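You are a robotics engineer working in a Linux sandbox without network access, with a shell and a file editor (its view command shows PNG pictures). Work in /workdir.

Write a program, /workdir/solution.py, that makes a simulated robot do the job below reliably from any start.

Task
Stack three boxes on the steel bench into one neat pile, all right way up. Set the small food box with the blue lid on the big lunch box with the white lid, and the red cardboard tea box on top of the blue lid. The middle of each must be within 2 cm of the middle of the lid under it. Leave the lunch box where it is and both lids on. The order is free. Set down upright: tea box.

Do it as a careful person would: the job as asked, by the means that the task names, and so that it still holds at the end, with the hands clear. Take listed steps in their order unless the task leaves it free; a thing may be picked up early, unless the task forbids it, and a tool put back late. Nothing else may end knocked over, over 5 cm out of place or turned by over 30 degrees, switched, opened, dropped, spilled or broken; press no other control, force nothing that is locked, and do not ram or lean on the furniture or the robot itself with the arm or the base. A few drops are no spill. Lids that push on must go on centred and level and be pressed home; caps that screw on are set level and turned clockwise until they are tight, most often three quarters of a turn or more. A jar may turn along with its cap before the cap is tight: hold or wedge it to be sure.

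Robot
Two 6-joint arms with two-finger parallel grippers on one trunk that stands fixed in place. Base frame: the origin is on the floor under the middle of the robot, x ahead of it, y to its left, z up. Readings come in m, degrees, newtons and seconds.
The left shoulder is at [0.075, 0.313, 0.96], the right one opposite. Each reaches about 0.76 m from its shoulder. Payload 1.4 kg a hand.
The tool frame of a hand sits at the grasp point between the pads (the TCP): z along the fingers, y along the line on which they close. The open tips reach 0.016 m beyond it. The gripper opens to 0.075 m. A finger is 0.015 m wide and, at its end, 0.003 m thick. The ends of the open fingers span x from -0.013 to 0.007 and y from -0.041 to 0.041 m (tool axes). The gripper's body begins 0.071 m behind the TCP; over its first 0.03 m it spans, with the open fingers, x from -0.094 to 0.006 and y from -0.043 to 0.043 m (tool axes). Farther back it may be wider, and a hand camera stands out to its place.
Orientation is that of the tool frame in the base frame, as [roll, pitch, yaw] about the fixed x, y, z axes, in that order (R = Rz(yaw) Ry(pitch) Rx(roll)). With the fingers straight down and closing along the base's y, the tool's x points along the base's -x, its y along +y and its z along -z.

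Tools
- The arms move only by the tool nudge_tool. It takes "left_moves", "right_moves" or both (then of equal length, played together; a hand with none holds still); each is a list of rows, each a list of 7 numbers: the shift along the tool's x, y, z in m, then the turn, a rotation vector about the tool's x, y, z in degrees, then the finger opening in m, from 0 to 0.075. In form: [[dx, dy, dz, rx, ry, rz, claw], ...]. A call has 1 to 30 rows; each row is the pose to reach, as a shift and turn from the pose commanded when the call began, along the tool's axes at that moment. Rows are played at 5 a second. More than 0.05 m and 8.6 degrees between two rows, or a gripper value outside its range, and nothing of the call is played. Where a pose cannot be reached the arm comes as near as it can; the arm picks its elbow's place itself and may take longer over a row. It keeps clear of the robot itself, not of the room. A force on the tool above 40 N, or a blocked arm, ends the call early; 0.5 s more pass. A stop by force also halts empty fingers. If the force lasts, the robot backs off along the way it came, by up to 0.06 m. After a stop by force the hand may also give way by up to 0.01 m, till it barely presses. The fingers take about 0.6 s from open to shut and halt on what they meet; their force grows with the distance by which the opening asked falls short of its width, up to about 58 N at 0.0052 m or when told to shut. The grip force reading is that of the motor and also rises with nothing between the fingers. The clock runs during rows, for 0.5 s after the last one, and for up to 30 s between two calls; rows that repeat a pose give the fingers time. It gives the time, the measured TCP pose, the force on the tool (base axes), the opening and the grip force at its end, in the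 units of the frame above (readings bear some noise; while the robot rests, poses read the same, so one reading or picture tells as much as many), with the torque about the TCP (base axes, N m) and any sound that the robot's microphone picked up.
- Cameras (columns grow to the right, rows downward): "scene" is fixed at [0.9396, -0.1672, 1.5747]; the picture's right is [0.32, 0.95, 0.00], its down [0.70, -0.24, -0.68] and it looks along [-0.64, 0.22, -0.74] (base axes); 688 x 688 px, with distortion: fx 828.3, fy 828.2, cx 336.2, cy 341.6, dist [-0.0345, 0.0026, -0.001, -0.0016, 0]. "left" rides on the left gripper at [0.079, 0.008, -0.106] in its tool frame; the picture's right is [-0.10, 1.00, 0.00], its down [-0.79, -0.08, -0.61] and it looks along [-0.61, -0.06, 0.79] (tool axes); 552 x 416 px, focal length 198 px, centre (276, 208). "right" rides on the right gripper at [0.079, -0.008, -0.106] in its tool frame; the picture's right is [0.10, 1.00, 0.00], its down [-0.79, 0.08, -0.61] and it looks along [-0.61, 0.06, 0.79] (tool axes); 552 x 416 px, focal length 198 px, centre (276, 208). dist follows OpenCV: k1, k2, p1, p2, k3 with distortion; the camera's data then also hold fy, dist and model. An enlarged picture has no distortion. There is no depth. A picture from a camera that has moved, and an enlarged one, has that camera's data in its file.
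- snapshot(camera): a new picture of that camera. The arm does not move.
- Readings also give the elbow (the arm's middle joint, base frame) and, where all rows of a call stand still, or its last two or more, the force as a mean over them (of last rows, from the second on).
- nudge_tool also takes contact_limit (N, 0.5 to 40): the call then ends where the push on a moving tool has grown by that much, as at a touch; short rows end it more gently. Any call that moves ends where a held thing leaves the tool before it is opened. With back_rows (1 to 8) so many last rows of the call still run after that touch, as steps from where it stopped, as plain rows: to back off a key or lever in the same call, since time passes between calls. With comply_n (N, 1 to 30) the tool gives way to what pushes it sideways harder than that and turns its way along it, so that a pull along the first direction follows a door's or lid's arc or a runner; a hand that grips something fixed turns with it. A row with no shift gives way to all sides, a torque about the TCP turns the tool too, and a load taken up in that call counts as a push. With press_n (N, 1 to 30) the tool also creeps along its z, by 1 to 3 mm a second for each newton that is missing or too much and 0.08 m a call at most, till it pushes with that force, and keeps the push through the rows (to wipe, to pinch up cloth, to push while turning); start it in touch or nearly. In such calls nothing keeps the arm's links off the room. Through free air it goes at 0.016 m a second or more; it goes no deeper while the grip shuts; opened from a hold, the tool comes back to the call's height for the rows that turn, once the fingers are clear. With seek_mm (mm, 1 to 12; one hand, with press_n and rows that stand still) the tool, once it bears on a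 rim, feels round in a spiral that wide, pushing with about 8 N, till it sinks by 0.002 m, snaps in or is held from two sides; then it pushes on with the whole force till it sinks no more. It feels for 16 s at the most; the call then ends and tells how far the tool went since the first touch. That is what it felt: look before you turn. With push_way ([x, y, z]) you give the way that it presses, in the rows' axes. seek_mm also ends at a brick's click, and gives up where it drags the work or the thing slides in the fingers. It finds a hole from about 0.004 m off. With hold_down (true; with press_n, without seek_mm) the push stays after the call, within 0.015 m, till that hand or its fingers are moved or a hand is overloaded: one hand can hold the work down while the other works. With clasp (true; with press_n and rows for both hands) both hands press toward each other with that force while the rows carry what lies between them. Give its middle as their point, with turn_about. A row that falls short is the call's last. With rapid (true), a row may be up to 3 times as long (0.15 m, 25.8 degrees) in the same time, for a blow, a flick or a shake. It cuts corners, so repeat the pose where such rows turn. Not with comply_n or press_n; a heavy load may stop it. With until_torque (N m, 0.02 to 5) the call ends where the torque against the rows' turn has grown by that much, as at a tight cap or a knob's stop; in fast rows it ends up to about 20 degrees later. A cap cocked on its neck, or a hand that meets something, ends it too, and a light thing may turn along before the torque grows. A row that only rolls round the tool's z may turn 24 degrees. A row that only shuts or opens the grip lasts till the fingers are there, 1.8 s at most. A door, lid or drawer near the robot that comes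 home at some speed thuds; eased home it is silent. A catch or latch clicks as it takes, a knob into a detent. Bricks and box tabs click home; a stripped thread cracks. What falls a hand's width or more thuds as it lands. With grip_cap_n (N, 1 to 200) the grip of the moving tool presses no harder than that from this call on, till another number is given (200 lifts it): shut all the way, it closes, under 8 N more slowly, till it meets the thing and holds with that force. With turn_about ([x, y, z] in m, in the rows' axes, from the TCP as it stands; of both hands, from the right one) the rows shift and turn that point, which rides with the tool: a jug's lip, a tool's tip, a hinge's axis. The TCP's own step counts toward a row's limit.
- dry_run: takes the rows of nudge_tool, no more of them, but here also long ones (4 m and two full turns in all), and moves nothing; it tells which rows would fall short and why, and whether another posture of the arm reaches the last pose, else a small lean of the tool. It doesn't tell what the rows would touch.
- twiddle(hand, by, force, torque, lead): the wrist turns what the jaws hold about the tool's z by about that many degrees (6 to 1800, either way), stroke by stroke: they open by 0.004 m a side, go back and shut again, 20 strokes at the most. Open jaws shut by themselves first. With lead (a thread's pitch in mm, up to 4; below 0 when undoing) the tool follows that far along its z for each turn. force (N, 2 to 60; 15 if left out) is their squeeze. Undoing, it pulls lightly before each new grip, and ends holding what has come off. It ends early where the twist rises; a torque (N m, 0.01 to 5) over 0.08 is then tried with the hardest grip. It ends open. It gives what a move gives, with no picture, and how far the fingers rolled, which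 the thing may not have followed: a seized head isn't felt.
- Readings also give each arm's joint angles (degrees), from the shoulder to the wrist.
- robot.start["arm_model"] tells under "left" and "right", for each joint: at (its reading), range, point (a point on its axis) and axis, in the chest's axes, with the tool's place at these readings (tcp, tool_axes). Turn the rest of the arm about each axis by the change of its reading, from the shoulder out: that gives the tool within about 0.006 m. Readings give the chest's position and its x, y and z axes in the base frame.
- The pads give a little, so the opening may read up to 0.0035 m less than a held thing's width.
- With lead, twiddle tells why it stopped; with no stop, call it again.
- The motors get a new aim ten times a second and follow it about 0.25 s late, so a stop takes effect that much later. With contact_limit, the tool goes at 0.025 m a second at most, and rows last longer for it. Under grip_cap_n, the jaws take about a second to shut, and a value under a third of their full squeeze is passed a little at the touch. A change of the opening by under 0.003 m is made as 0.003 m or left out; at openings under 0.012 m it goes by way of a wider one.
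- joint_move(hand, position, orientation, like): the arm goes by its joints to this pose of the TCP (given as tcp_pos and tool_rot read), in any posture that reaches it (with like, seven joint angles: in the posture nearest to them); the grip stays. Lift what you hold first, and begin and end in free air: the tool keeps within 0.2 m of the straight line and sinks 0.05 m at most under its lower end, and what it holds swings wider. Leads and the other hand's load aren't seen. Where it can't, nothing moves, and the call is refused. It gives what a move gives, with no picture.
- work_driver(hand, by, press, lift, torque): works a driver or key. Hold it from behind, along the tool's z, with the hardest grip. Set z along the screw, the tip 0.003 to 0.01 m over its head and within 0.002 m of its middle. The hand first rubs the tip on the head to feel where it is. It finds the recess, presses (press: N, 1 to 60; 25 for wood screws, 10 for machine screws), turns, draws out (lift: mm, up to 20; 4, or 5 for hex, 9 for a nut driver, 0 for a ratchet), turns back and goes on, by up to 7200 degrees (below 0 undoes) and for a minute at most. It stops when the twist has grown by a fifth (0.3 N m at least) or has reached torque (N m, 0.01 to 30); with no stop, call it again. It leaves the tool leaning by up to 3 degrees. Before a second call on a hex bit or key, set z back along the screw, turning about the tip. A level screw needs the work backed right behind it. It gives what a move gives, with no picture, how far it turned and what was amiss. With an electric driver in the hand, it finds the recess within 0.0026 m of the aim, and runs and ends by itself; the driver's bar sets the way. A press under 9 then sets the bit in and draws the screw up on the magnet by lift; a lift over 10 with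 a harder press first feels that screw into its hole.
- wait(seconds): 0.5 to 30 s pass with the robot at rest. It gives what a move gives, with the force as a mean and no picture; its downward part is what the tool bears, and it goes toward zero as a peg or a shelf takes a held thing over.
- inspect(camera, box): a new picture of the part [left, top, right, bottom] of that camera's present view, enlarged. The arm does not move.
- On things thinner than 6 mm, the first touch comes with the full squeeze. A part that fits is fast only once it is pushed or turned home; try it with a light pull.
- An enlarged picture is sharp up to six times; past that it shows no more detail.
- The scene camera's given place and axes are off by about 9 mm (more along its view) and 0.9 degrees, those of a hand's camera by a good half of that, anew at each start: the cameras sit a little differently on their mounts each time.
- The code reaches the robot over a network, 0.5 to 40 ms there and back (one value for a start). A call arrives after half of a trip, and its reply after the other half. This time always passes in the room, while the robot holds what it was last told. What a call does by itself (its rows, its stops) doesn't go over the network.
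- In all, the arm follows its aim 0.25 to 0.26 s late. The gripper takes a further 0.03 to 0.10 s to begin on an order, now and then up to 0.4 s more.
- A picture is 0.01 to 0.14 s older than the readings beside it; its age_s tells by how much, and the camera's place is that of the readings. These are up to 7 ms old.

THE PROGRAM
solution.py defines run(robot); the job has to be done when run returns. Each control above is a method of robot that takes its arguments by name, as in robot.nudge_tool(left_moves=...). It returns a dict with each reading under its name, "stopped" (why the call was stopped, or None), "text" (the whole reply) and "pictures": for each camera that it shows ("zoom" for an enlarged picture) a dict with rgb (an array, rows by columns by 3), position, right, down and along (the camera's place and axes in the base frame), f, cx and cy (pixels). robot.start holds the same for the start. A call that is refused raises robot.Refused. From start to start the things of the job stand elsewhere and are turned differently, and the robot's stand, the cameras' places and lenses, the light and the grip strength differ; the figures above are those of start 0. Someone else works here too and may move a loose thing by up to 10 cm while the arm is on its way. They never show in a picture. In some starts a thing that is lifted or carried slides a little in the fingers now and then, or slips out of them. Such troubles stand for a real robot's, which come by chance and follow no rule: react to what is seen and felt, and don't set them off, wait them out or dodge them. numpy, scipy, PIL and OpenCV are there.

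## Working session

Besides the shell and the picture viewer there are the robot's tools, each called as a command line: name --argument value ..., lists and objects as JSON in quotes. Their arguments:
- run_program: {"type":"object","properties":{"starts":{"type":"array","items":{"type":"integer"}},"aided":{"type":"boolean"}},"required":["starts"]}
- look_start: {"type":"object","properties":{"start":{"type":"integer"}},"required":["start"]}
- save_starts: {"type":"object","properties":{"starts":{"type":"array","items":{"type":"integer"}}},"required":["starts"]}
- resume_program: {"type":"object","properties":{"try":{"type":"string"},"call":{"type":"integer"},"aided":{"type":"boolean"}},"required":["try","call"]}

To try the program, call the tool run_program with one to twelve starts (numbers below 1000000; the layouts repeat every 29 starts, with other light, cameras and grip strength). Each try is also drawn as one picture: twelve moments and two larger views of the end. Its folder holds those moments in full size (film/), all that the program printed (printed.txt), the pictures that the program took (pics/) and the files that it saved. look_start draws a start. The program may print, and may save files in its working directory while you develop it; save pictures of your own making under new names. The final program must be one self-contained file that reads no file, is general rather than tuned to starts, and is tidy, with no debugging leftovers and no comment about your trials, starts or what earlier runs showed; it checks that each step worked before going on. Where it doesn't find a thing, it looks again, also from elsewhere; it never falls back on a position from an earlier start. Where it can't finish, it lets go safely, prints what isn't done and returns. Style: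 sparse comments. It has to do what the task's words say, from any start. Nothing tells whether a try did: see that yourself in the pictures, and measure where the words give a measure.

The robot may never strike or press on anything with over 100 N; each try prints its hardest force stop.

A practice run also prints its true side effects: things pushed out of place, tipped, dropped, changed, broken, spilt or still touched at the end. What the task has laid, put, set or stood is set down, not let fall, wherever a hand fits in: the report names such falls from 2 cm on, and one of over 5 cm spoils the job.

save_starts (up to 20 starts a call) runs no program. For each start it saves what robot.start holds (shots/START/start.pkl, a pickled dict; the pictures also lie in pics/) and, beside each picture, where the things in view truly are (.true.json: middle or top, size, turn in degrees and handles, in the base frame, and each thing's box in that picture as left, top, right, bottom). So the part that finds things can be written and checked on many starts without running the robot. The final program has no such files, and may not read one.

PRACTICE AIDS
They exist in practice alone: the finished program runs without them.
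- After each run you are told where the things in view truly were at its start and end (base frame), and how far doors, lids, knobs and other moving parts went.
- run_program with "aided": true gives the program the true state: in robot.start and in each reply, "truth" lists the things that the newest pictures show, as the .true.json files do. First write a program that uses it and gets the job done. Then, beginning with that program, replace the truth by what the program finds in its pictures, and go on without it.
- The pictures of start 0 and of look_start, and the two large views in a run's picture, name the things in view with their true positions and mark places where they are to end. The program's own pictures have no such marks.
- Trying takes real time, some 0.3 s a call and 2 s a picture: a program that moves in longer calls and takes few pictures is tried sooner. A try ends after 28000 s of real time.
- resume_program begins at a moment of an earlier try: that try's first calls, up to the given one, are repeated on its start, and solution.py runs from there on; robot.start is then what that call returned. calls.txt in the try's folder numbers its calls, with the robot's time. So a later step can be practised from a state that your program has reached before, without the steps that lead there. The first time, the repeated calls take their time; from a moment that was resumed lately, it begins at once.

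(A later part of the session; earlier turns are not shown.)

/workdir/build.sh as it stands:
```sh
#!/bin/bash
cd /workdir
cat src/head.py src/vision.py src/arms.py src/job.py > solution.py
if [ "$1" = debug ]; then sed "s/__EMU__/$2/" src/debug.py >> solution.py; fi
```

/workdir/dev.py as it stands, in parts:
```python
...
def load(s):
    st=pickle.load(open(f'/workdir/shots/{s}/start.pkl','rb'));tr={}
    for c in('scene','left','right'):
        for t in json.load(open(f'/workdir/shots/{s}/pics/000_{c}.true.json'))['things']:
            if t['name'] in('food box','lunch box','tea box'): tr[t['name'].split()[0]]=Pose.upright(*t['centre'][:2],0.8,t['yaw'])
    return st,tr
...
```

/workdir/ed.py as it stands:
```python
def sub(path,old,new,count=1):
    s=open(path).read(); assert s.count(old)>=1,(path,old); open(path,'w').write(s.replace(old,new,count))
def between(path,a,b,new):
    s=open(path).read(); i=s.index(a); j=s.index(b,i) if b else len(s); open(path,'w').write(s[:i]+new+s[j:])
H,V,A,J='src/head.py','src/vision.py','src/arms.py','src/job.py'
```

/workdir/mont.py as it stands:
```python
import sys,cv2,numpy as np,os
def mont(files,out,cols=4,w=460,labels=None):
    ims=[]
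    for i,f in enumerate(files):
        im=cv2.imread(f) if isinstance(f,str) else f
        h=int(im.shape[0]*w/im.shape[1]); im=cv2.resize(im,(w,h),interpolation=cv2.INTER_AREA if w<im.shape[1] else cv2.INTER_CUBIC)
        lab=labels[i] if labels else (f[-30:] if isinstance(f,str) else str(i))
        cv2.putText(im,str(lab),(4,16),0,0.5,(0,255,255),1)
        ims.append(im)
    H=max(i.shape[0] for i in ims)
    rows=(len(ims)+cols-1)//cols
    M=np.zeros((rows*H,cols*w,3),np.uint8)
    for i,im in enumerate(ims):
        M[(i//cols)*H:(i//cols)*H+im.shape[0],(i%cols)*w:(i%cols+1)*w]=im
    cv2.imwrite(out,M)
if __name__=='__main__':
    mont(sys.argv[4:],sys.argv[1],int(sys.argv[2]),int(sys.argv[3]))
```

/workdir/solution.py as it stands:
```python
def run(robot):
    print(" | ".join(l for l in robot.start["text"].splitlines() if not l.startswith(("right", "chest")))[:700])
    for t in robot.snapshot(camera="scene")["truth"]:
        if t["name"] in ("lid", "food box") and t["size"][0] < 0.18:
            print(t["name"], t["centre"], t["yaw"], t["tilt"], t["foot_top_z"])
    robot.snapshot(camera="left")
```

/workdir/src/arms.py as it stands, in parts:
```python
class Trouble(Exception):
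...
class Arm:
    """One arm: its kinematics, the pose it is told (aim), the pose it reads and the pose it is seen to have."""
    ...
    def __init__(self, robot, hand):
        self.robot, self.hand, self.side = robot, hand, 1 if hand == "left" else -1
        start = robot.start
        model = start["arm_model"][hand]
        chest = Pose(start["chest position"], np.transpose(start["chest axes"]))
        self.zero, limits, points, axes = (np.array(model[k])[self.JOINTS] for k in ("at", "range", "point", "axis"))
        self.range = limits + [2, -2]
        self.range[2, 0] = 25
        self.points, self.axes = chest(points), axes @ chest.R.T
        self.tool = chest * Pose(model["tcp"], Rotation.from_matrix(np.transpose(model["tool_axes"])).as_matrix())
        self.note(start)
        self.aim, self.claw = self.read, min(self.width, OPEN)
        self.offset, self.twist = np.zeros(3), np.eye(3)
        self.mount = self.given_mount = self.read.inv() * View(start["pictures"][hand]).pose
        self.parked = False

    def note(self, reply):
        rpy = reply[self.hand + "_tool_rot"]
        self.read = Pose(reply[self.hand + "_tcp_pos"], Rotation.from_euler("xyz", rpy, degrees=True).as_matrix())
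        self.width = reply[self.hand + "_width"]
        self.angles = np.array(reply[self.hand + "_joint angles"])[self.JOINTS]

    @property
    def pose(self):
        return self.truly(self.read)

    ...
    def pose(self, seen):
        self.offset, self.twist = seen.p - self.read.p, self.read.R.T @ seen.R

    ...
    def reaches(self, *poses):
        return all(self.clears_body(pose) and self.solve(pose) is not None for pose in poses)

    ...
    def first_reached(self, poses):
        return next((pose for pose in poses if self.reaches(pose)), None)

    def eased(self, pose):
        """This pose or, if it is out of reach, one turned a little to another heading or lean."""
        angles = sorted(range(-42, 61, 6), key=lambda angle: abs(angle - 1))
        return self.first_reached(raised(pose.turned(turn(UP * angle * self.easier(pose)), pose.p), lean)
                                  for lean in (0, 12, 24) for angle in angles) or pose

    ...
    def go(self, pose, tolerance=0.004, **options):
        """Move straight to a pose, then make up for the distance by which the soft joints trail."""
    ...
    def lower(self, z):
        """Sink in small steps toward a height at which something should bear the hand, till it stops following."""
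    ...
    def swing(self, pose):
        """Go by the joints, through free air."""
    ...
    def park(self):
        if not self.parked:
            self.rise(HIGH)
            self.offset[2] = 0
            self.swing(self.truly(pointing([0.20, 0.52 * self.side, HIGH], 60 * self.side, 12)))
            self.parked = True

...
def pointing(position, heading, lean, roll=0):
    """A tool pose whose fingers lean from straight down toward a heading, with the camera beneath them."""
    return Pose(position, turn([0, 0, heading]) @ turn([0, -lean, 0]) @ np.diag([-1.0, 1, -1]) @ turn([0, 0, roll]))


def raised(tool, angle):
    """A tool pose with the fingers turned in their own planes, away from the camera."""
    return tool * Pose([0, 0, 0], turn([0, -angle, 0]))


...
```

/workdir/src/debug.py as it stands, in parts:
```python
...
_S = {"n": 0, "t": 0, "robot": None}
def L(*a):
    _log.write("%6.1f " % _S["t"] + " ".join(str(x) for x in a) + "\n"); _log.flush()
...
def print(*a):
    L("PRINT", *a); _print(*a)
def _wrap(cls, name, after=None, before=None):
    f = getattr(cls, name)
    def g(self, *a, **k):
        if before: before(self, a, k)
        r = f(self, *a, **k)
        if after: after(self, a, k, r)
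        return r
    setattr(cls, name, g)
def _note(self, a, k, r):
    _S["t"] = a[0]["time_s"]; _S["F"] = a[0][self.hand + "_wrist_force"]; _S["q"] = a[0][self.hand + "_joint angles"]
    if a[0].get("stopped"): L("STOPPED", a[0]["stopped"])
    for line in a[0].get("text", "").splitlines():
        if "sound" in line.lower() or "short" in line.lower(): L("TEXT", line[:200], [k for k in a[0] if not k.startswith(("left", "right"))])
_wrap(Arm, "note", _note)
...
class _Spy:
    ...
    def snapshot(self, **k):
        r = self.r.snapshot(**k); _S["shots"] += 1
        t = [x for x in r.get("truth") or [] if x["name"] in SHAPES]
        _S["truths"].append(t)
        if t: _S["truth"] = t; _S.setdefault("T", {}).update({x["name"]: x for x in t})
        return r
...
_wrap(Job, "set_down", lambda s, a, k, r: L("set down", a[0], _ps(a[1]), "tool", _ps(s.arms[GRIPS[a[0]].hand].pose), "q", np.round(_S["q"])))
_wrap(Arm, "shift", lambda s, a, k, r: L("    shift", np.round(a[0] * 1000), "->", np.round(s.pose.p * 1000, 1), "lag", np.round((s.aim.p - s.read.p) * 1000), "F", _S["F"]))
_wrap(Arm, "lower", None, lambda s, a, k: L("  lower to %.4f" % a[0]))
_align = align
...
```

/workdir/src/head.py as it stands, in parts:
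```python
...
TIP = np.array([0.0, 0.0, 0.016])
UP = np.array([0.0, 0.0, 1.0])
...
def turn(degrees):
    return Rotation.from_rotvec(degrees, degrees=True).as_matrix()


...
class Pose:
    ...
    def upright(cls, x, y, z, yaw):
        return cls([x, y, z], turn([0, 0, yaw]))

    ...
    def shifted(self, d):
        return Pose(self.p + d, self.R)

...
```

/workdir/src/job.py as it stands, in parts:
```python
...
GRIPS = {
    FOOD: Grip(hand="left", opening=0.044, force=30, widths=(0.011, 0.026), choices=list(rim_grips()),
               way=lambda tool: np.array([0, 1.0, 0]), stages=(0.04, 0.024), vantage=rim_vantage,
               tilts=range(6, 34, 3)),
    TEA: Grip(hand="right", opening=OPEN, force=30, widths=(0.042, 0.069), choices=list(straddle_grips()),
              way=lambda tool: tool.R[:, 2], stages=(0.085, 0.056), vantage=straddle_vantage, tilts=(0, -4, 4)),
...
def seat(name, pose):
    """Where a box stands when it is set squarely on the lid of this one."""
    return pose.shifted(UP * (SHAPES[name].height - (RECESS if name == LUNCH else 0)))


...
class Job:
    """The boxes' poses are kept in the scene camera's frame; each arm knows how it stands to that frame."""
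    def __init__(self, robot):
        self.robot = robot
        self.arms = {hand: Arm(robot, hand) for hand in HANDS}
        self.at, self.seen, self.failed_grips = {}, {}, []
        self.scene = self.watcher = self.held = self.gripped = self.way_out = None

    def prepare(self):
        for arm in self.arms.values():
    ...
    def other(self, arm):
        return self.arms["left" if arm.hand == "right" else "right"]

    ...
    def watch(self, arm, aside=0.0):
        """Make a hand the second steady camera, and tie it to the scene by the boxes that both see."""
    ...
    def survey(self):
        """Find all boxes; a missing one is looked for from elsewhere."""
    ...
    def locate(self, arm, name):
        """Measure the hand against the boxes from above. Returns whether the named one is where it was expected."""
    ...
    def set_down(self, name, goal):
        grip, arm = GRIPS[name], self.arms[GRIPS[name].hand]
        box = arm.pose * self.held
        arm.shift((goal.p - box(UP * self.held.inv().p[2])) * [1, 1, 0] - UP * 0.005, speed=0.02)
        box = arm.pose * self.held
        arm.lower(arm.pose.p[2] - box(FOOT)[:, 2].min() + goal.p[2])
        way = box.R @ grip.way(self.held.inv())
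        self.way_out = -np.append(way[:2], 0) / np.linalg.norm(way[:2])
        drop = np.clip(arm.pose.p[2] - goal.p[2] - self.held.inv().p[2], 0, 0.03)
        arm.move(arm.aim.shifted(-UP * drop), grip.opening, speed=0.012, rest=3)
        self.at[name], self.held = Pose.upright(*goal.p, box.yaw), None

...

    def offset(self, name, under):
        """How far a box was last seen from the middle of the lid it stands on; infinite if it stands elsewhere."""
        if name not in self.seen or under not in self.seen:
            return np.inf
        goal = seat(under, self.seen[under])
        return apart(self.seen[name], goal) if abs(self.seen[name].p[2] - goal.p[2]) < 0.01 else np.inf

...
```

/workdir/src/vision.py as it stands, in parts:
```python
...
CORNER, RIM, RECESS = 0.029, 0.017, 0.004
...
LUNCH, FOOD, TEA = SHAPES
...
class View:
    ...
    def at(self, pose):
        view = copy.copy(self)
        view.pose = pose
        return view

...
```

resume_program --try "033_start5023" --call 59 --aided true

```text
start 5023: the program ran to its end; ended at 57 s after 2 calls; force stops 0; side effects: none; picture: runs/038_start5023/film.png
truly, at the start (base frame, m): food box middle [0.48, 0.22, 0.83], turned -90.0 degrees; lid middle [0.49, -0.01, 0.861], turned -90.0 degrees; tea box middle [0.426, -0.291, 0.839], turned 0.0 degrees; lid middle [0.48, 0.22, 0.859], turned -90.0 degrees; lunch box middle [0.49, -0.01, 0.831], turned -90.0 degrees; mug middle [0.65, -0.125, 0.847], turned -70.0 degrees
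truly, at the end (base frame, m): food box middle [0.494, -0.01, 0.896], turned -90.0 degrees; lid middle [0.49, -0.01, 0.861], turned -90.0 degrees; tea box middle [0.426, -0.291, 0.839], turned 0.0 degrees; lid middle [0.494, -0.01, 0.927], turned -90.0 degrees; lunch box middle [0.49, -0.01, 0.831], turned -90.0 degrees; mug middle [0.65, -0.125, 0.847], turned -70.0 degrees; mug middle [0.71, -0.01, 0.847], turned -120.0 degrees; teaspoon middle [0.69, 0.13, 0.807], turned -10.0 degrees; tumbler middle [0.65, -0.25, 0.846], turned -90.0 degrees; toaster cancel button middle [0.75, -0.18, 0.838], slid to -0.0 (shut 0.0, open 0.002); handleless tea cup middle [0.805, -0.055, 0.839], turned -90.0 degrees; handleless tea cup middle [0.635, -0.335, 0.839], turned -90.0 degrees; toaster browning dial middle [0.747, -0.24, 0.838], turned to 100.0 degrees (shut 0.0, open 250.0); sponge middle [0.67, 0.315, 0.816]; dish brush middle [0.74, 0.23, 0.82], turned 0.0 degrees
truly, parts that move: toaster cancel button slides from 0 (shut) to 2 (open) mm: -0 at the start, -0 to -0 on the way, -0 at the end; toaster browning dial turns from 0 (shut) to 250 (open) degrees: 100 at the start, 100 to 100 on the way, 100 at the end
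time_s: 56.9 | left_tcp_pos: [0.4197, -0.013, 0.9618] | left_tool_rot: [-94.4, -1.5, -129.0] | left_wrist_force: [0.0, 0.7, 3.1] | left_mean force: [-0.55, 0.19, 2.36] | left_ft_torque: [0.02, 0.02, 0.03] | left_width: 0.0439 | left_finger_force: 0.1 | left_joint angles: [34.0, 22.8, 0.0, 143.6, -72.0, 84.9, 91.1] | left_elbow: [0.1611, 0.2321, 1.2031] | left joints allow a turn about the tool's z of: [210.0, -20.0] | heard: pop
food box [0.494, -0.01, 0.896] -90.0 0 [0.866, 0.927]
lid [0.494, -0.01, 0.927] -90.0 0 [0.918, 0.935]
```

```bash
cd /workdir && python - <<'EOF'
from ed import *
D='src/debug.py'
sub(D,'''if "sound" in line.lower() or "short" in line.lower(): L("TEXT", line[:200], [k for k in a[0] if not k.startswith(("left", "right"))])''','''if "heard" in line.lower() or "short" in line.lower(): L("TEXT", line[:200], [k for k in a[0] if "hear" in k], a[0].get("heard"))''')
sub(D,'''"lag", np.round((s.aim.p - s.read.p) * 1000), "F", _S["F"]))
_wrap(Arm, "lower"''','''"lag", np.round((s.aim.p - s.read.p) * 1000), "F", _S["F"], "read z %.4f tilt %.1f w %.4f" % (s.read.p[2], s.read.tilt, s.width), "T", _S["T_"]))
_wrap(Arm, "lower"''')
sub(D,'''_S["q"] = a[0][self.hand + "_joint angles"]''','''_S["q"] = a[0][self.hand + "_joint angles"]; _S["T_"] = a[0][self.hand + "_ft_torque"]''')
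EOF
./build.sh debug
```

```text
(no output)
```

run_program --starts '[5023]' --aided true

```text
start 5023: the program ran to its end; ended at 135 s after 126 calls; force stops 0; side effects: none; picture: runs/039_start5023/film.png
truly, at the start (base frame, m): food box middle [0.48, 0.22, 0.83], turned -90.0 degrees; lid middle [0.49, -0.01, 0.861], turned -90.0 degrees; tea box middle [0.426, -0.291, 0.839], turned 0.0 degrees; lid middle [0.48, 0.22, 0.859], turned -90.0 degrees; lunch box middle [0.49, -0.01, 0.831], turned -90.0 degrees; mug middle [0.65, -0.125, 0.847], turned -70.0 degrees
truly, at the end (base frame, m): food box middle [0.491, -0.008, 0.896], turned -90.0 degrees; lid middle [0.49, -0.01, 0.861], turned -90.0 degrees; tea box middle [0.491, -0.008, 0.973], turned 91.0 degrees; lid middle [0.491, -0.008, 0.925], turned -90.0 degrees
truly, parts that move: toaster cancel button slides from 0 (shut) to 2 (open) mm: -0 at the start, -0 to -0 on the way, -0 at the end; top bench unit drawer slides from 0 (shut) to 605 (open) mm: 0 at the start, 0 to 0 on the way, 0 at the end; toaster browning dial turns from 0 (shut) to 250 (open) degrees: 100 at the start, 100 to 100 on the way, 100 at the end; kettle switch turns from 0 (shut) to 14 (open) degrees: 0 at the start, 0 to 0 on the way, 0 at the end; toaster lever slides from 0 (shut) to 76 (open) mm: -0 at the start, -0 to -0 on the way, -0 at the end
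Done: the food box stands on the lunch box, 4 mm from the middle.
Done: the tea box stands on the food box, 8 mm from the middle.
```

```bash
cd /workdir && W=230 ./lg 039_start5023 30 66 all | grep -v "track\|search\|align\|watch" | sed 's/| tea.*//' | head -40; python - <<'EOF'
import json,glob
for f in sorted(glob.glob('/workdir/runs/033_start5023/pics/0[345]*left.json')+glob.glob('/workdir/runs/038_start5023/pics/*left.json')):
    d=json.load(open(f));print(f[-28:],d['position'],d['along'])
EOF
```

```text
 32.9 picked food w 0.0173 q [-14. 34. 0. 155. -85. 38. 72.]
 34.2 go l 1 calls [0.435 0.223 0.898] miss [1. 0. 2.] lag [1. 1. 6.] w 0.0167 F [1.3, -0.2, -4.7]
 34.2 held food q [0.59 0.6 0.83 0.81 0. ] #6 w 0.0167 drot [3.3 -0.2 2.4] dp [-2. 0. 1.] => [0.484 0.224 0.827] y-94.2 t8.8 err [23. -2. -16.] 
 34.2 true food [0.482, 0.22, 0.858] y-93.0 t8 
 37.5 go l 1 calls [0.434 0.223 0.982] miss [1. -0. 5.] lag [2. 1. 10.] w 0.0167 F [0.1, 0.5, -2.9]
 41.5 go l 2 calls [0.437 -0.007 0.985] miss [-1. -0. -2.] lag [3. -3. 12.] w 0.0167 F [-1.4, 3.1, -1.1]
 41.5 held food q [0.74 0.61 0.68 0.89 0. ] #9 w 0.0167 drot [4.4 -0.7 3.7] dp [-1. 0. 5.] => [0.482 0.008 0.906] y-89.9 t12.3 err [16. 7. -30.] RELERR [-2. 0. 0.] tilt 12/12
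 41.5 true food [0.486, 0.003, 0.935] y-90.0 t12 
 46.1 go l 3 calls [0.434 -0.004 0.961] miss [0. -0. -1.] lag [0. -0. 15.] w 0.0167 F [1.6, -2.6, -4.4]
 46.1 held food q [0.73 0.66 0.69 0.83 0. ] #12 w 0.0167 drot [3.8 -0.8 3.7] dp [0. -0. 6.] => [0.484 -0.008 0.893] y-90.6 t8.9 err [16. 5. -31.] RELERR [-2. -0. -0.] tilt 9/9
 46.1 true food [0.489, -0.009, 0.923] y-91.0 t9 
 48.6 shift [-1. 2. -5.] -> [434. -3.3 957.8] lag [0. 0. 13.] F [1.1, -1.9, -1.2] read z 0.9888 tilt 97.1 w 0.0167 T [0.06, 0.08, 0.09]
 48.6 lower to 0.9447
 49.7 shift [-0. -0. -7.] -> [433.3 -3. 955.2] lag [1. 0. 8.] F [0.8, -1.5, 1.4] read z 0.9862 tilt 96.5 w 0.0167 T [0.05, 0.06, 0.02]
 50.9 shift [-0. -0. -5.] -> [433.1 -3.3 949.9] lag [1. 0. 9.] F [-1.1, -0.7, 1.5] read z 0.9809 tilt 96.7 w 0.0163 T [0.11, 0.1, 0.03]
 52.0 shift [-0. -0. -4.] -> [433. -3. 946.] lag [1. 0. 9.] F [-0.5, -1.4, 1.1] read z 0.9770 tilt 96.7 w 0.0163 T [0.05, 0.06, 0.03]
 53.1 shift [-0. -0. -4.] -> [433. -2.5 941.3] lag [1. -0. 9.] F [-1.3, 0.9, 1.3] read z 0.9723 tilt 96.7 w 0.0167 T [0.04, 0.1, 0.03]
 54.2 shift [-0. -0. -4.] -> [433.2 -3.1 940. ] lag [1. 0. 7.] F [-0.8, -0.2, 1.2] read z 0.9710 tilt 96.1 w 0.0167 T [0.09, 0.07, 0.03]
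 55.3 shift [-0. -0. -4.] -> [433.5 -3. 938.9] lag [1. 0. 4.] F [0.3, -0.6, 1.3] read z 0.9699 tilt 95.6 w 0.0167 T [0.05, 0.0, 0.05]
 57.6 set down food [0.491 -0.011 0.866] y89.0 tool [0.434 -0.004 0.934] y-128.5 t100.4 q [34. 22. 0. 145. -72. 86. 91.]
 59.9 go l 2 calls [0.422 -0.004 0.938] miss [1. 0. -3.] lag [-1. -0. 4.] w 0.0445 F [2.0, -0.4, -2.6]
 61.2 go l 1 calls [0.391 -0.004 0.937] miss [-2. -0. 2.] lag [-2. -0. 6.] w 0.0445 F [2.2, -1.4, -2.1]
 64.7 survey lunc [0.49 -0.011 0.8 ] y88.8 | food [0.49 -0.01 0.866] y-91.0 
 64.7 true food [0.491, -0.008, 0.896] y-90.0 
start5023/pics/033_left.json [0.2605, 0.2464, 0.8721] [0.9912, -0.1315, 0.0148]
start5023/pics/041_left.json [0.2787, 0.2305, 0.9076] [0.9992, -0.0383, 0.0031]
start5023/pics/047_left.json [0.2805, 0.0014, 1.0024] [0.9992, -0.0157, -0.0375]
start5023/pics/053_left.json [0.2866, -0.0084, 0.9978] [0.9976, -0.0221, -0.0648]
start5023/pics/072_left.json [0.2864, -0.0082, 0.9643] [0.9995, -0.0252, -0.0168]
```

```bash
cd /workdir && cat > /tmp/probe.py <<'EOF'


def run(robot):
    s = robot.start
    R = Rotation.from_euler("xyz", s["left_tool_rot"], degrees=True).as_matrix()
    def show(tag, r):
        t = [x for x in robot.snapshot(camera="scene")["truth"] if x["name"] in ("lid", "food box") and x["size"][0] < 0.18]
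        print(tag, r["left_tcp_pos"], r["left_tool_rot"][0], "F", r.get("left_mean force"), "T", r["left_ft_torque"], r["left_width"], r["left_finger_force"], r.get("heard"), "heard" in r["text"], [(x["centre"][2], x["tilt"]) for x in t])
    show("0", s)
    for k in range(7):
        d = R.T @ [0, 0, -0.003]
        show(k + 1, robot.nudge_tool(left_moves=[[*d, 0, 0, 0, 0.0]] * 3))
EOF
cat src/head.py /tmp/probe.py > solution.py
```

```text
(no output)
```

resume_program --try "033_start5023" --call 58 --aided true

```text
start 5023: the program ran to its end; ended at 63 s after 15 calls; force stops 0; side effects: food box is still touched; food box/cap is still touched; picture: runs/040_start5023/film.png
truly, at the start (base frame, m): food box middle [0.48, 0.22, 0.83], turned -90.0 degrees; lid middle [0.49, -0.01, 0.861], turned -90.0 degrees; tea box middle [0.426, -0.291, 0.839], turned 0.0 degrees; lid middle [0.48, 0.22, 0.859], turned -90.0 degrees; lunch box middle [0.49, -0.01, 0.831], turned -90.0 degrees; mug middle [0.65, -0.125, 0.847], turned -70.0 degrees
truly, at the end (base frame, m): food box middle [0.496, -0.012, 0.9], turned -90.0 degrees; lid middle [0.49, -0.01, 0.861], turned -90.0 degrees; tea box middle [0.426, -0.291, 0.839], turned 0.0 degrees; lid middle [0.497, -0.013, 0.929], turned -90.0 degrees; lunch box middle [0.49, -0.01, 0.831], turned -90.0 degrees; mug middle [0.65, -0.125, 0.847], turned -70.0 degrees; mug middle [0.71, -0.01, 0.847], turned -120.0 degrees; tumbler middle [0.65, -0.25, 0.846], turned -90.0 degrees; toaster cancel button middle [0.75, -0.18, 0.838], slid to -0.0 (shut 0.0, open 0.002); handleless tea cup middle [0.805, -0.055, 0.839], turned -90.0 degrees; handleless tea cup middle [0.635, -0.335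, 0.839], turned -90.0 degrees; sponge middle [0.67, 0.315, 0.816]; dish brush middle [0.74, 0.23, 0.82], turned 0.0 degrees
truly, parts that move: toaster cancel button slides from 0 (shut) to 2 (open) mm: -0 at the start, -0 to -0 on the way, -0 at the end
0 [0.4198, -0.0127, 0.968] -95.1 F None T [0.07, 0.06, 0.02] 0.0167 27.0 None False [(0.903, 7), (0.932, 7)]
1 [0.4194, -0.0126, 0.9673] -94.7 F [-0.1, -0.7, 2.53] T [0.05, 0.04, 0.03] 0.0167 27.3 None False [(0.903, 7), (0.932, 7)]
2 [0.4197, -0.0133, 0.9661] -94.3 F [-0.34, 0.52, 3.03] T [0.06, 0.04, -0.01] 0.0167 26.9 None False [(0.903, 6), (0.932, 6)]
3 [0.42, -0.0131, 0.9656] -93.9 F [-1.12, 0.63, 3.62] T [0.06, 0.01, 0.03] 0.0167 27.4 None False [(0.902, 6), (0.931, 6)]
4 [0.42, -0.0136, 0.9643] -93.4 F [-1.04, 0.1, 3.71] T [0.07, -0.05, 0.01] 0.0167 27.8 None False [(0.902, 5), (0.931, 5)]
5 [0.42, -0.0138, 0.9637] -93.1 F [-1.45, 0.82, 3.59] T [0.06, -0.01, 0.01] 0.0167 27.4 None False [(0.901, 5), (0.93, 5)]
6 [0.4201, -0.0142, 0.9626] -92.6 F [-1.14, 0.64, 3.17] T [0.01, -0.04, 0.01] 0.0167 26.6 None False [(0.901, 5), (0.93, 5)]
7 [0.4204, -0.0138, 0.962] -92.1 F [-1.43, 0.41, 3.88] T [0.02, -0.09, 0.01] 0.0167 26.8 None False [(0.9, 4), (0.929, 4)]
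```

```bash
cd /workdir && cat > /tmp/probe.py <<'EOF'


def run(robot):
    s = robot.start
    R = Rotation.from_euler("xyz", s["left_tool_rot"], degrees=True).as_matrix()
    def show(tag, r):
        t = [x for x in robot.snapshot(camera="scene")["truth"] if x["name"] in ("lid", "food box") and x["size"][0] < 0.18]
        robot.snapshot(camera="left")
        print(tag, r["left_tcp_pos"], r["left_tool_rot"][0], "F", r.get("left_mean force"), r["left_width"], r["left_finger_force"], r.get("heard"), "heard" in r["text"], [(x["centre"], x["tilt"]) for x in t])
    show("0", s)
    for k, (dz, claw) in enumerate([(0.0038, 0.015), (0.0015, 0.020), (0.001, 0.024), (0.001, 0.028), (0.0015, 0.034), (0.002, 0.044)]):
        d = R.T @ [0, 0, -dz]
        show(k + 1, robot.nudge_tool(left_moves=[[*d, 0, 0, 0, claw]] * 3))
EOF
cat src/head.py /tmp/probe.py > solution.py
```

```text
(no output)
```

resume_program --try "033_start5023" --call 58 --aided true

```text
start 5023: the program ran to its end; ended at 62 s after 20 calls; force stops 0; side effects: none; picture: runs/041_start5023/film.png
truly, at the start (base frame, m): food box middle [0.48, 0.22, 0.83], turned -90.0 degrees; lid middle [0.49, -0.01, 0.861], turned -90.0 degrees; tea box middle [0.426, -0.291, 0.839], turned 0.0 degrees; lid middle [0.48, 0.22, 0.859], turned -90.0 degrees; lunch box middle [0.49, -0.01, 0.831], turned -90.0 degrees; mug middle [0.65, -0.125, 0.847], turned -70.0 degrees
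truly, at the end (base frame, m): food box middle [0.494, -0.011, 0.896], turned -91.0 degrees; lid middle [0.49, -0.01, 0.861], turned -90.0 degrees; tea box middle [0.426, -0.291, 0.839], turned 0.0 degrees; lid middle [0.494, -0.011, 0.927], turned -90.0 degrees; lunch box middle [0.49, -0.01, 0.831], turned -90.0 degrees; mug middle [0.65, -0.125, 0.847], turned -70.0 degrees; mug middle [0.71, -0.01, 0.847], turned -120.0 degrees; teaspoon middle [0.69, 0.13, 0.807], turned -10.0 degrees; tumbler middle [0.65, -0.25, 0.846], turned -90.0 degrees; toaster cancel button middle [0.75, -0.18, 0.838], slid to -0.0 (shut 0.0, open 0.002); handleless tea cup middle [0.805, -0.055, 0.839], turned -90.0 degrees; handleless tea cup middle [0.635, -0.335, 0.839], turned -90.0 degrees; toaster browning dial middle [0.747, -0.24, 0.838], turned to 100.0 degrees (shut 0.0, open 250.0); sponge middle [0.67, 0.315, 0.816]; dish brush middle [0.74, 0.23, 0.82], turned 0.0 degrees
truly, parts that move: toaster cancel button slides from 0 (shut) to 2 (open) mm: -0 at the start, -0 to -0 on the way, -0 at the end; toaster browning dial turns from 0 (shut) to 250 (open) degrees: 100 at the start, 100 to 100 on the way, 100 at the end
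0 [0.4198, -0.0127, 0.968] -95.1 F None 0.0167 27.0 None False [([0.492, -0.009, 0.903], 7), ([0.495, -0.012, 0.932], 7)]
1 [0.4195, -0.0128, 0.9681] -94.4 F [-0.94, 0.48, 3.28] 0.0167 12.9 pop True [([0.493, -0.01, 0.902], 6), ([0.495, -0.012, 0.933], 7)]
2 [0.419, -0.0129, 0.963] -95.0 F [0.64, -0.39, 2.2] 0.0218 0.3 None False [([0.493, -0.011, 0.897], 1), ([0.494, -0.011, 0.929], 3)]
3 [0.4189, -0.0132, 0.9628] -94.9 F [-0.4, 0.29, 2.75] 0.0248 0.3 None False [([0.494, -0.011, 0.896], 0), ([0.494, -0.011, 0.928], 2)]
4 [0.419, -0.0133, 0.9626] -94.6 F [-0.2, 0.41, 2.63] 0.0275 0.3 None False [([0.494, -0.011, 0.896], 0), ([0.494, -0.011, 0.927], 1)]
5 [0.419, -0.0133, 0.9622] -94.7 F [-0.52, 0.0, 2.35] 0.0337 0.0 None False [([0.494, -0.011, 0.896], 0), ([0.494, -0.011, 0.927], 0)]
6 [0.4186, -0.0136, 0.9618] -94.5 F [0.68, -0.21, 2.52] 0.0439 0.1 None False [([0.494, -0.011, 0.896], 0), ([0.494, -0.011, 0.927], 0)]
```

```bash
cd /workdir && cat > mkprobe.py <<'EOF'
import sys
body='''

def run(robot):
    s = robot.start
    R = Rotation.from_euler("xyz", s["left_tool_rot"], degrees=True).as_matrix()
    def show(tag, r):
        t = [x for x in robot.snapshot(camera="scene")["truth"] if x["name"] in ("lid", "food box") and x["size"][0] < 0.18]
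        print(tag, r["left_tcp_pos"], r["left_width"], r["left_finger_force"], r.get("heard"), [(x["centre"], x["tilt"]) for x in t])
    for k, (dx, dz, claw) in enumerate(%s):
        d = R.T @ [dx, 0, -dz]
        show(k + 1, robot.nudge_tool(left_moves=[[*d, 0, 0, 0, claw]] * 3))
''' % sys.argv[1]
open('solution.py','w').write(open('src/head.py').read()+body)
EOF
python mkprobe.py "[(0,0,0.044),(0,0.01,0.044)]"
```

```text
(no output)
```

resume_program --try "033_start5023" --call 58 --aided true

```text
start 5023: the program ran to its end; ended at 57 s after 4 calls; force stops 0; side effects: none; picture: runs/042_start5023/film.png
truly, at the start (base frame, m): food box middle [0.48, 0.22, 0.83], turned -90.0 degrees; lid middle [0.49, -0.01, 0.861], turned -90.0 degrees; tea box middle [0.426, -0.291, 0.839], turned 0.0 degrees; lid middle [0.48, 0.22, 0.859], turned -90.0 degrees; lunch box middle [0.49, -0.01, 0.831], turned -90.0 degrees; mug middle [0.65, -0.125, 0.847], turned -70.0 degrees
truly, at the end (base frame, m): food box middle [0.492, -0.01, 0.896], turned -90.0 degrees; lid middle [0.49, -0.01, 0.861], turned -90.0 degrees; tea box middle [0.426, -0.291, 0.839], turned 0.0 degrees; lid middle [0.492, -0.01, 0.925], turned -90.0 degrees; lunch box middle [0.49, -0.01, 0.831], turned -90.0 degrees; mug middle [0.65, -0.125, 0.847], turned -70.0 degrees; mug middle [0.71, -0.01, 0.847], turned -120.0 degrees; teaspoon middle [0.69, 0.13, 0.807], turned -10.0 degrees; tumbler middle [0.65, -0.25, 0.846], turned -90.0 degrees; toaster cancel button middle [0.75, -0.18, 0.838], slid to -0.0 (shut 0.0, open 0.002); handleless tea cup middle [0.805, -0.055, 0.839], turned -90.0 degrees; handleless tea cup middle [0.635, -0.335, 0.839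], turned -90.0 degrees; sponge middle [0.67, 0.315, 0.816]; dish brush middle [0.74, 0.23, 0.82], turned 0.0 degrees
truly, parts that move: toaster cancel button slides from 0 (shut) to 2 (open) mm: -0 at the start, -0 to -0 on the way, -0 at the end
1 [0.4189, -0.0128, 0.9676] 0.0435 0.0 None [([0.491, -0.01, 0.897], 1), ([0.491, -0.01, 0.926], 1)]
2 [0.4193, -0.0133, 0.9624] 0.0435 0.2 None [([0.492, -0.01, 0.896], 0), ([0.492, -0.01, 0.925], 0)]
```

```bash
cd /workdir && cat > t42.py <<'EOF'
from dev import *
class R: pass
st,tr=load(0);r=R();r.start=st;j=Job(r)
for h,arm in j.arms.items():
    for x,y,z in ((.44,-.06,.934),(.44,.04,.934),(.49,-.06,.934),(.49,.04,.934),(.54,.04,.934),(.54,-.01,.934),(.43,.17,.868),(.53,.27,.868)):
        top=np.array([x,y,z]);heading=np.degrees(np.arctan2(*(top-arm.points[0])[1::-1]));o=[]
        for up in (0,0.06,0.11):
            o.append(next((lean for lean in range(0,70,5) if arm.reaches((t:=pointing(top,heading,lean)).shifted(UP*up-t.R@TIP))),None))
        print(h,x,y,z,o)
EOF
OMP_NUM_THREADS=1 python t42.py; python mkprobe.py "[(0,0.001,0.026),(0,0.01,0.044)]"
```

```text
left 0.44 -0.06 0.934 [20, 30, 35]
left 0.44 0.04 0.934 [10, 15, 25]
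left 0.49 -0.06 0.934 [30, 35, 40]
left 0.49 0.04 0.934 [20, 25, 30]
left 0.54 0.04 0.934 [25, 35, 40]
left 0.54 -0.01 0.934 [30, 40, 45]
left 0.43 0.17 0.868 [0, 0, 5]
left 0.53 0.27 0.868 [5, 10, 15]
right 0.44 -0.06 0.934 [10, 15, 25]
right 0.44 0.04 0.934 [20, 25, 35]
right 0.49 -0.06 0.934 [15, 25, 30]
right 0.49 0.04 0.934 [25, 35, 40]
right 0.54 0.04 0.934 [35, 40, 45]
right 0.54 -0.01 0.934 [30, 35, 40]
right 0.43 0.17 0.868 [30, 35, 40]
right 0.53 0.27 0.868 [65, None, None]
```

resume_program --try "033_start5023" --call 58 --aided true

```text
start 5023: the program ran to its end; ended at 57 s after 4 calls; force stops 0; side effects: none; picture: runs/043_start5023/film.png
truly, at the start (base frame, m): food box middle [0.48, 0.22, 0.83], turned -90.0 degrees; lid middle [0.49, -0.01, 0.861], turned -90.0 degrees; tea box middle [0.426, -0.291, 0.839], turned 0.0 degrees; lid middle [0.48, 0.22, 0.859], turned -90.0 degrees; lunch box middle [0.49, -0.01, 0.831], turned -90.0 degrees; mug middle [0.65, -0.125, 0.847], turned -70.0 degrees
truly, at the end (base frame, m): food box middle [0.493, -0.01, 0.896], turned -89.0 degrees; lid middle [0.49, -0.01, 0.861], turned -90.0 degrees; tea box middle [0.426, -0.291, 0.839], turned 0.0 degrees; lid middle [0.493, -0.01, 0.925], turned -89.0 degrees; lunch box middle [0.49, -0.01, 0.831], turned -90.0 degrees; mug middle [0.65, -0.125, 0.847], turned -70.0 degrees; mug middle [0.71, -0.01, 0.847], turned -120.0 degrees; teaspoon middle [0.69, 0.13, 0.807], turned -10.0 degrees; tumbler middle [0.65, -0.25, 0.846], turned -90.0 degrees; toaster cancel button middle [0.75, -0.18, 0.838], slid to -0.0 (shut 0.0, open 0.002); handleless tea cup middle [0.805, -0.055, 0.839], turned -90.0 degrees; handleless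 tea cup middle [0.635, -0.335, 0.839], turned -90.0 degrees; sponge middle [0.67, 0.315, 0.816]; dish brush middle [0.74, 0.23, 0.82], turned 0.0 degrees
truly, parts that move: toaster cancel button slides from 0 (shut) to 2 (open) mm: -0 at the start, -0 to -0 on the way, -0 at the end
1 [0.4189, -0.0128, 0.9674] 0.0265 0.3 None [([0.491, -0.01, 0.9], 6), ([0.494, -0.01, 0.929], 6)]
2 [0.4194, -0.0142, 0.9623] 0.0435 0.0 None [([0.493, -0.01, 0.896], 0), ([0.493, -0.01, 0.925], 0)]
```

```bash
cd /workdir && python - <<'EOF'
from ed import *
sub(A,'''        self.note(start)
        self.aim, self.claw''','''        self.heard = ""
        self.note(start)
        self.aim, self.claw''')
sub(A,'''        self.width = reply[self.hand + "_width"]
''','''        self.width = reply[self.hand + "_width"]
        self.heard += str(reply.get("heard") or "")
''')
sub(J,'''        arm.move(arm.aim.shifted(-UP * drop), grip.opening, speed=0.012, rest=3)
''','''        if name == FOOD:
            # A grip that fades slowly can pry the lid off, so the jaws let go at once.
            arm.claw = grip.widths[1]
        arm.move(arm.aim.shifted(-UP * drop), grip.opening, speed=0.012, rest=3)
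''')
sub(J,'''    def offset(self, name, under):
''','''    def press_lid(self, force):
        """Push on the middle of the blue lid with the shut fingers, as steeply as the arm allows."""
        arm = self.arms[GRIPS[FOOD].hand]
        self.watch(self.other(arm))
        top = seat(FOOD, self.at[FOOD]).p
        heading = np.degrees(np.arctan2(*(top - arm.points[0])[1::-1]))
        tools = (pointing(top, heading, lean) for lean in range(0, 41, 5))
        tool = arm.first_reached(tool.shifted(UP * 0.02 - tool.R @ TIP) for tool in tools)
        if tool is None:
            raise Trouble("the blue lid is out of reach")
        arm.swing(arm.eased(raised(tool, 15).shifted(UP * 0.09 - turn(UP * heading) @ [0.06, 0, 0])))
        arm.move(arm.aim, 0.0, rest=3)
        if not self.locate(arm, FOOD):
            raise Trouble(f"the {FOOD} is not where it was")
        arm.go(tool.shifted(seat(FOOD, self.at[FOOD]).p - top), 0.005)
        arm.lower(arm.pose.p[2] - 0.02 - RECESS)
        arm.heard = ""
        arm.move(arm.aim, rest=14, press_n=force, push_way=(-arm.aim.R[2]).tolist())
        self.lid_loose = "click" not in arm.heard

    def offset(self, name, under):
''')
sub(J,'''        self.scene = self.watcher = self.held = self.gripped = self.way_out = None
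''','''        self.scene = self.watcher = self.held = self.gripped = self.way_out = None
        self.lid_loose = False
''')
open('/tmp/probe.py','w').write('''

def run(robot):
    robot = _Spy(robot)
    job = Job(robot)
    job.prepare(); job.survey()
    arm = job.arms["left"]
    def show(tag):
        t = [x for x in robot.snapshot(camera="scene")["truth"] if x["name"] in ("lid", "food box")]
        print(tag, np.round(arm.read.p, 3), round(arm.read.tilt), "F", _S["F"], arm.heard, [(x["centre"], x["tilt"]) for x in t])
    _move = Arm.move
    def move(self, *a, **k):
        if "press_n" in k: show("before")
        try: return _move(self, *a, **k)
        finally:
            if "press_n" in k: show("after")
    Arm.move = move
    for force in (14, 24):
        try: job.press_lid(force)
        except Trouble as e: print(e)
        arm.park(); show("parked")
        if not job.lid_loose: break
''')
EOF
./build.sh debug; cat /tmp/probe.py >> solution.py
```

```text
(no output)
```

resume_program --try "033_start5023" --call 64 --aided true

```text
start 5023: the simulator could not run this start; take another
```

save_starts --starts '[5023]'

```text
shots/5023: start.pkl, pics/000_scene.true.json, pics/000_right.true.json, pics/000_left.true.json
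```

```bash
cd /workdir && ls runs | tail -3; ls runs/044* 2>/dev/null; cat runs/044*/printed.txt 2>/dev/null | tail -5; ls shots/5023; free -m | head -2
```

```text
042_start5023
043_start5023
044_start5023
log.txt
printed.txt
solution.py
pics
start.pkl
               total        used        free      shared  buff/cache   available
Mem:            3984         388        3492          13         350        3596
```

```bash
cd /workdir && cat runs/044*/log.txt | tail -5; python - <<'EOF'
import pickle
st=pickle.load(open('shots/5023/start.pkl','rb'))
p=st['pictures']
# development only: hand the resumed probe the start's arm model and camera mounts
keep={k:st[k] for k in ('arm_model','chest position','chest axes')}
pickle.dump(st,open('/tmp/start5023.pkl','wb'))
print(list(st)[:40])
import numpy as np
def plain(x):
    if isinstance(x,dict): return {k:plain(v) for k,v in x.items() if k not in('rgb','text','truth')}
    if isinstance(x,np.ndarray): return x.tolist()
    return x
s=open('/tmp/probe.py').read()
s=s.replace("    robot = _Spy(robot)\n    job = Job(robot)\n    job.prepare()","""    now = robot.start
    robot = _Spy(robot)
    robot.start = %r
    for p in robot.start["pictures"].values(): p["rgb"] = np.full((20, 20, 3), 200, np.uint8)
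    job = Job(robot)
    now = robot.wait(seconds=0.5)
    for a in job.arms.values():
        a.note(now); a.aim = a.read
    job.prepare()""" % plain(st))
open('/tmp/probe2.py','w').write(s)
EOF
./build.sh debug; cat /tmp/probe2.py >> solution.py; python -c "import ast;ast.parse(open('solution.py').read())"
```

```text
['stopped', 'text', 'time_s', 'left_tcp_pos', 'left_tool_rot', 'left_wrist_force', 'left_ft_torque', 'left_width', 'left_finger_force', 'left_joint angles', 'left_elbow', 'right_tcp_pos', 'right_tool_rot', 'right_wrist_force', 'right_ft_torque', 'right_width', 'right_finger_force', 'right_joint angles', 'right_elbow', 'chest position', 'chest axes', 'pictures', 'arm_model']
```

resume_program --try "033_start5023" --call 63 --aided true

```text
start 5023: the program ran to its end; ended at 120 s after 46 calls; force stops 0; side effects: none; picture: runs/046_start5023/film.png
truly, at the start (base frame, m): food box middle [0.48, 0.22, 0.83], turned -90.0 degrees; lid middle [0.49, -0.01, 0.861], turned -90.0 degrees; tea box middle [0.426, -0.291, 0.839], turned 0.0 degrees; lid middle [0.48, 0.22, 0.859], turned -90.0 degrees; lunch box middle [0.49, -0.01, 0.831], turned -90.0 degrees; mug middle [0.65, -0.125, 0.847], turned -70.0 degrees
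truly, at the end (base frame, m): food box middle [0.494, -0.01, 0.896], turned -90.0 degrees; lid middle [0.49, -0.01, 0.861], turned -90.0 degrees; tea box middle [0.426, -0.291, 0.839], turned 0.0 degrees; lid middle [0.494, -0.01, 0.927], turned -90.0 degrees; lunch box middle [0.49, -0.01, 0.831], turned -90.0 degrees; mug middle [0.65, -0.125, 0.847], turned -70.0 degrees; tumbler middle [0.65, -0.25, 0.846], turned -90.0 degrees; mug middle [0.71, -0.01, 0.847], turned -120.0 degrees; toaster cancel button middle [0.75, -0.18, 0.838], slid to -0.0 (shut 0.0, open 0.002); handleless tea cup middle [0.635, -0.335, 0.839], turned -90.0 degrees; toaster browning dial middle [0.747, -0.24, 0.838], turned to 100.0 degrees (shut 0.0, open 250.0); handleless tea cup middle [0.805, -0.055, 0.839], turned -90.0 degrees; toaster lever middle [0.856, -0.21, 0.926], slid to -0.0 (shut 0.0, open 0.076); teaspoon middle [0.69, 0.13, 0.807], turned -10.0 degrees; kettle switch middle [0.813, 0.043, 0.838], turned to 0.0 degrees (shut 0.0, open 14.0); teapot lid middle [0.67, -0.458, 0.903], turned 80.0 degrees
truly, parts that move: toaster cancel button slides from 0 (shut) to 2 (open) mm: -0 at the start, -0 to -0 on the way, -0 at the end; toaster browning dial turns from 0 (shut) to 250 (open) degrees: 100 at the start, 100 to 100 on the way, 100 at the end; top bench unit drawer slides from 0 (shut) to 605 (open) mm: 0 at the start, 0 to 0 on the way, 0 at the end; kettle switch turns from 0 (shut) to 14 (open) degrees: 0 at the start, 0 to 0 on the way, 0 at the end; toaster lever slides from 0 (shut) to 76 (open) mm: -0 at the start, -0 to -0 on the way, -0 at the end; kettle lid turns from 0 (shut) to 82 (open) degrees: -0 at the start, -0 to -0 on the way, -0 at the end
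the food box is not where it was
parked [0.202 0.525 1.041] 167 F [1.9, 3.4, 2.8]  [([0.494, -0.01, 0.896], 0), ([0.49, -0.01, 0.861], 0), ([0.494, -0.01, 0.927], 0)]
```

```bash
cd /workdir && W=200 ./lg 046_start5023 95 125 all | sed 's/| tea.*//' | tail -14; f=$(ls runs/046_start5023/fit_*.jpg | tail -1); l=$(ls runs/046_start5023/pics/*left.png | tail -1); s=$(ls runs/046_start5023/pics/*scene.png | tail -2 | head -1); python mont.py v/a.jpg 3 450 $f $l $s
```

```text
 102.7 true food [0.494, -0.01, 0.896] y-90.0 
 107.2 track lunch q 0.36 [0.628 0.035 0.8 ] y67.7
 107.2 search lunch q 0.36 [0.628 0.035 0.8 ] y67.8
 107.2 track food q 0.69 [0.468 -0.043 0.8 ] y88.7
 107.2 track tea q 0.59 [0.422 -0.287 0.8 ] y-1.0
 111.2 align True own 0.35 [0.63 0. 0.35] #3 0.6s
 111.2 watch right True err [-32. 2. -17.] [9.6 4.4 -0.4]
 115.3 track food q 0.60 [0.468 -0.044 0.8 ] y88.8
 115.3 align False own 0.00 [0. 0.63 0.11] #4 0.6s
 115.3 track food q 0.33 [0.609 -0.078 0.8 ] y91.0
 115.3 locate food [0.609 -0.078 0.8 ] y91.0 False err [0. -0. 0.] [-0. 0. 0.]
 115.3 true food [0.494, -0.01, 0.896] y-90.0 
 115.3 PRINT the food is not where it was
 119.8 PRINT parked [0.202 0.525 1.041] 167 F [1.9, 3.4, 2.8] [([0.494, -0.01, 0.896], 0), ([0.49, -0.01, 0.861], 0), ([0.494, -0.01, 0.927], 0)]
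```

View /workdir/v/a.jpg

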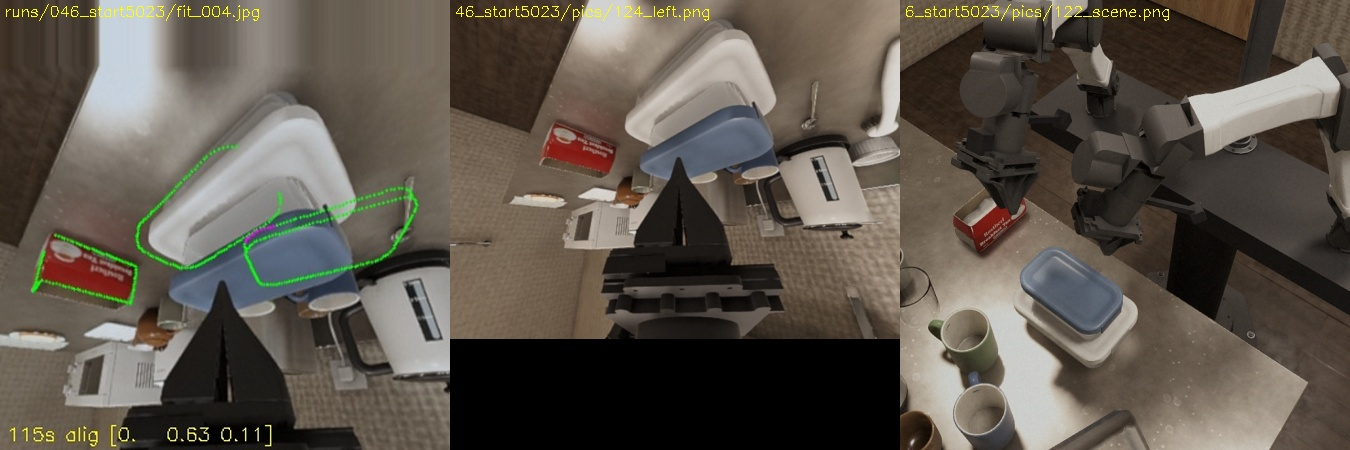

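```bash
cd /workdir && python - <<'EOF'
s=open('/tmp/probe2.py').read()
s=s.replace("    job.prepare(); job.survey()\n","""    global scan
    _scan = scan
    seed = {LUNCH: Pose.upright(0.49, -0.01, 0.8, 90), FOOD: Pose.upright(0.494, -0.01, 0.866, 90), TEA: Pose.upright(0.426, -0.291, 0.8, 0)}
    scan = lambda views, expected: _scan(views, expected or seed)
    job.prepare(); job.survey(); job.lid_loose = True
""")
open('/tmp/probe2.py','w').write(s)
EOF
./build.sh debug; cat /tmp/probe2.py >> solution.py; python -c "import ast;ast.parse(open('solution.py').read())"
```

```text
(no output)
```

resume_program --try "033_start5023" --call 63 --aided true

```text
start 5023: the program ran to its end; ended at 117 s after 48 calls; force stops 1, the hardest at 40 N; side effects: none; picture: runs/047_start5023/film.png
truly, at the start (base frame, m): food box middle [0.48, 0.22, 0.83], turned -90.0 degrees; lid middle [0.49, -0.01, 0.861], turned -90.0 degrees; tea box middle [0.426, -0.291, 0.839], turned 0.0 degrees; lid middle [0.48, 0.22, 0.859], turned -90.0 degrees; lunch box middle [0.49, -0.01, 0.831], turned -90.0 degrees; mug middle [0.65, -0.125, 0.847], turned -70.0 degrees
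truly, at the end (base frame, m): food box middle [0.51, -0.02, 0.896], turned -91.0 degrees; lid middle [0.494, -0.013, 0.861], turned -90.0 degrees; tea box middle [0.426, -0.291, 0.839], turned 0.0 degrees; lid middle [0.51, -0.02, 0.927], turned -91.0 degrees; lunch box middle [0.494, -0.013, 0.831], turned -90.0 degrees; mug middle [0.65, -0.125, 0.847], turned -70.0 degrees; tumbler middle [0.65, -0.25, 0.846], turned -90.0 degrees; handleless tea cup middle [0.635, -0.335, 0.839], turned -90.0 degrees
truly, parts that move: toaster cancel button slides from 0 (shut) to 2 (open) mm: -0 at the start, -0 to -0 on the way, -0 at the end; toaster browning dial turns from 0 (shut) to 250 (open) degrees: 100 at the start, 100 to 100 on the way, 100 at the end; top bench unit drawer slides from 0 (shut) to 605 (open) mm: 0 at the start, 0 to 0 on the way, 0 at the end; kettle switch turns from 0 (shut) to 14 (open) degrees: 0 at the start, 0 to 0 on the way, 0 at the end; kettle lid turns from 0 (shut) to 82 (open) degrees: -0 at the start, -0 to -0 on the way, -0 at the end
before [ 0.49  -0.024  0.964] 149 F [5.8, -3.4, 4.2]  [([0.494, -0.01, 0.896], 0), ([0.49, -0.01, 0.861], 0), ([0.494, -0.01, 0.927], 0)]
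after [ 0.492 -0.026  0.962] 145 F [-0.1, 0.7, 12.3]  [([0.498, -0.014, 0.896], 0), ([0.493, -0.012, 0.861], 0), ([0.498, -0.014, 0.926], 0)]
parked [0.201 0.524 1.042] 167 F [3.4, 3.7, 3.6]  [([0.499, -0.014, 0.896], 0), ([0.493, -0.012, 0.861], 0), ([0.499, -0.014, 0.927], 0)]
the left arm was stopped (stopped in row 2 (left hand): the force on the tool passed its limit at 40 N (the readings are from after the stop); the commanded pose is now the measured one)
parked [0.202 0.524 1.042] 167 F [1.0, 1.4, 1.7]  [([0.51, -0.02, 0.896], 0), ([0.494, -0.013, 0.861], 0), ([0.51, -0.02, 0.927], 0)]
```

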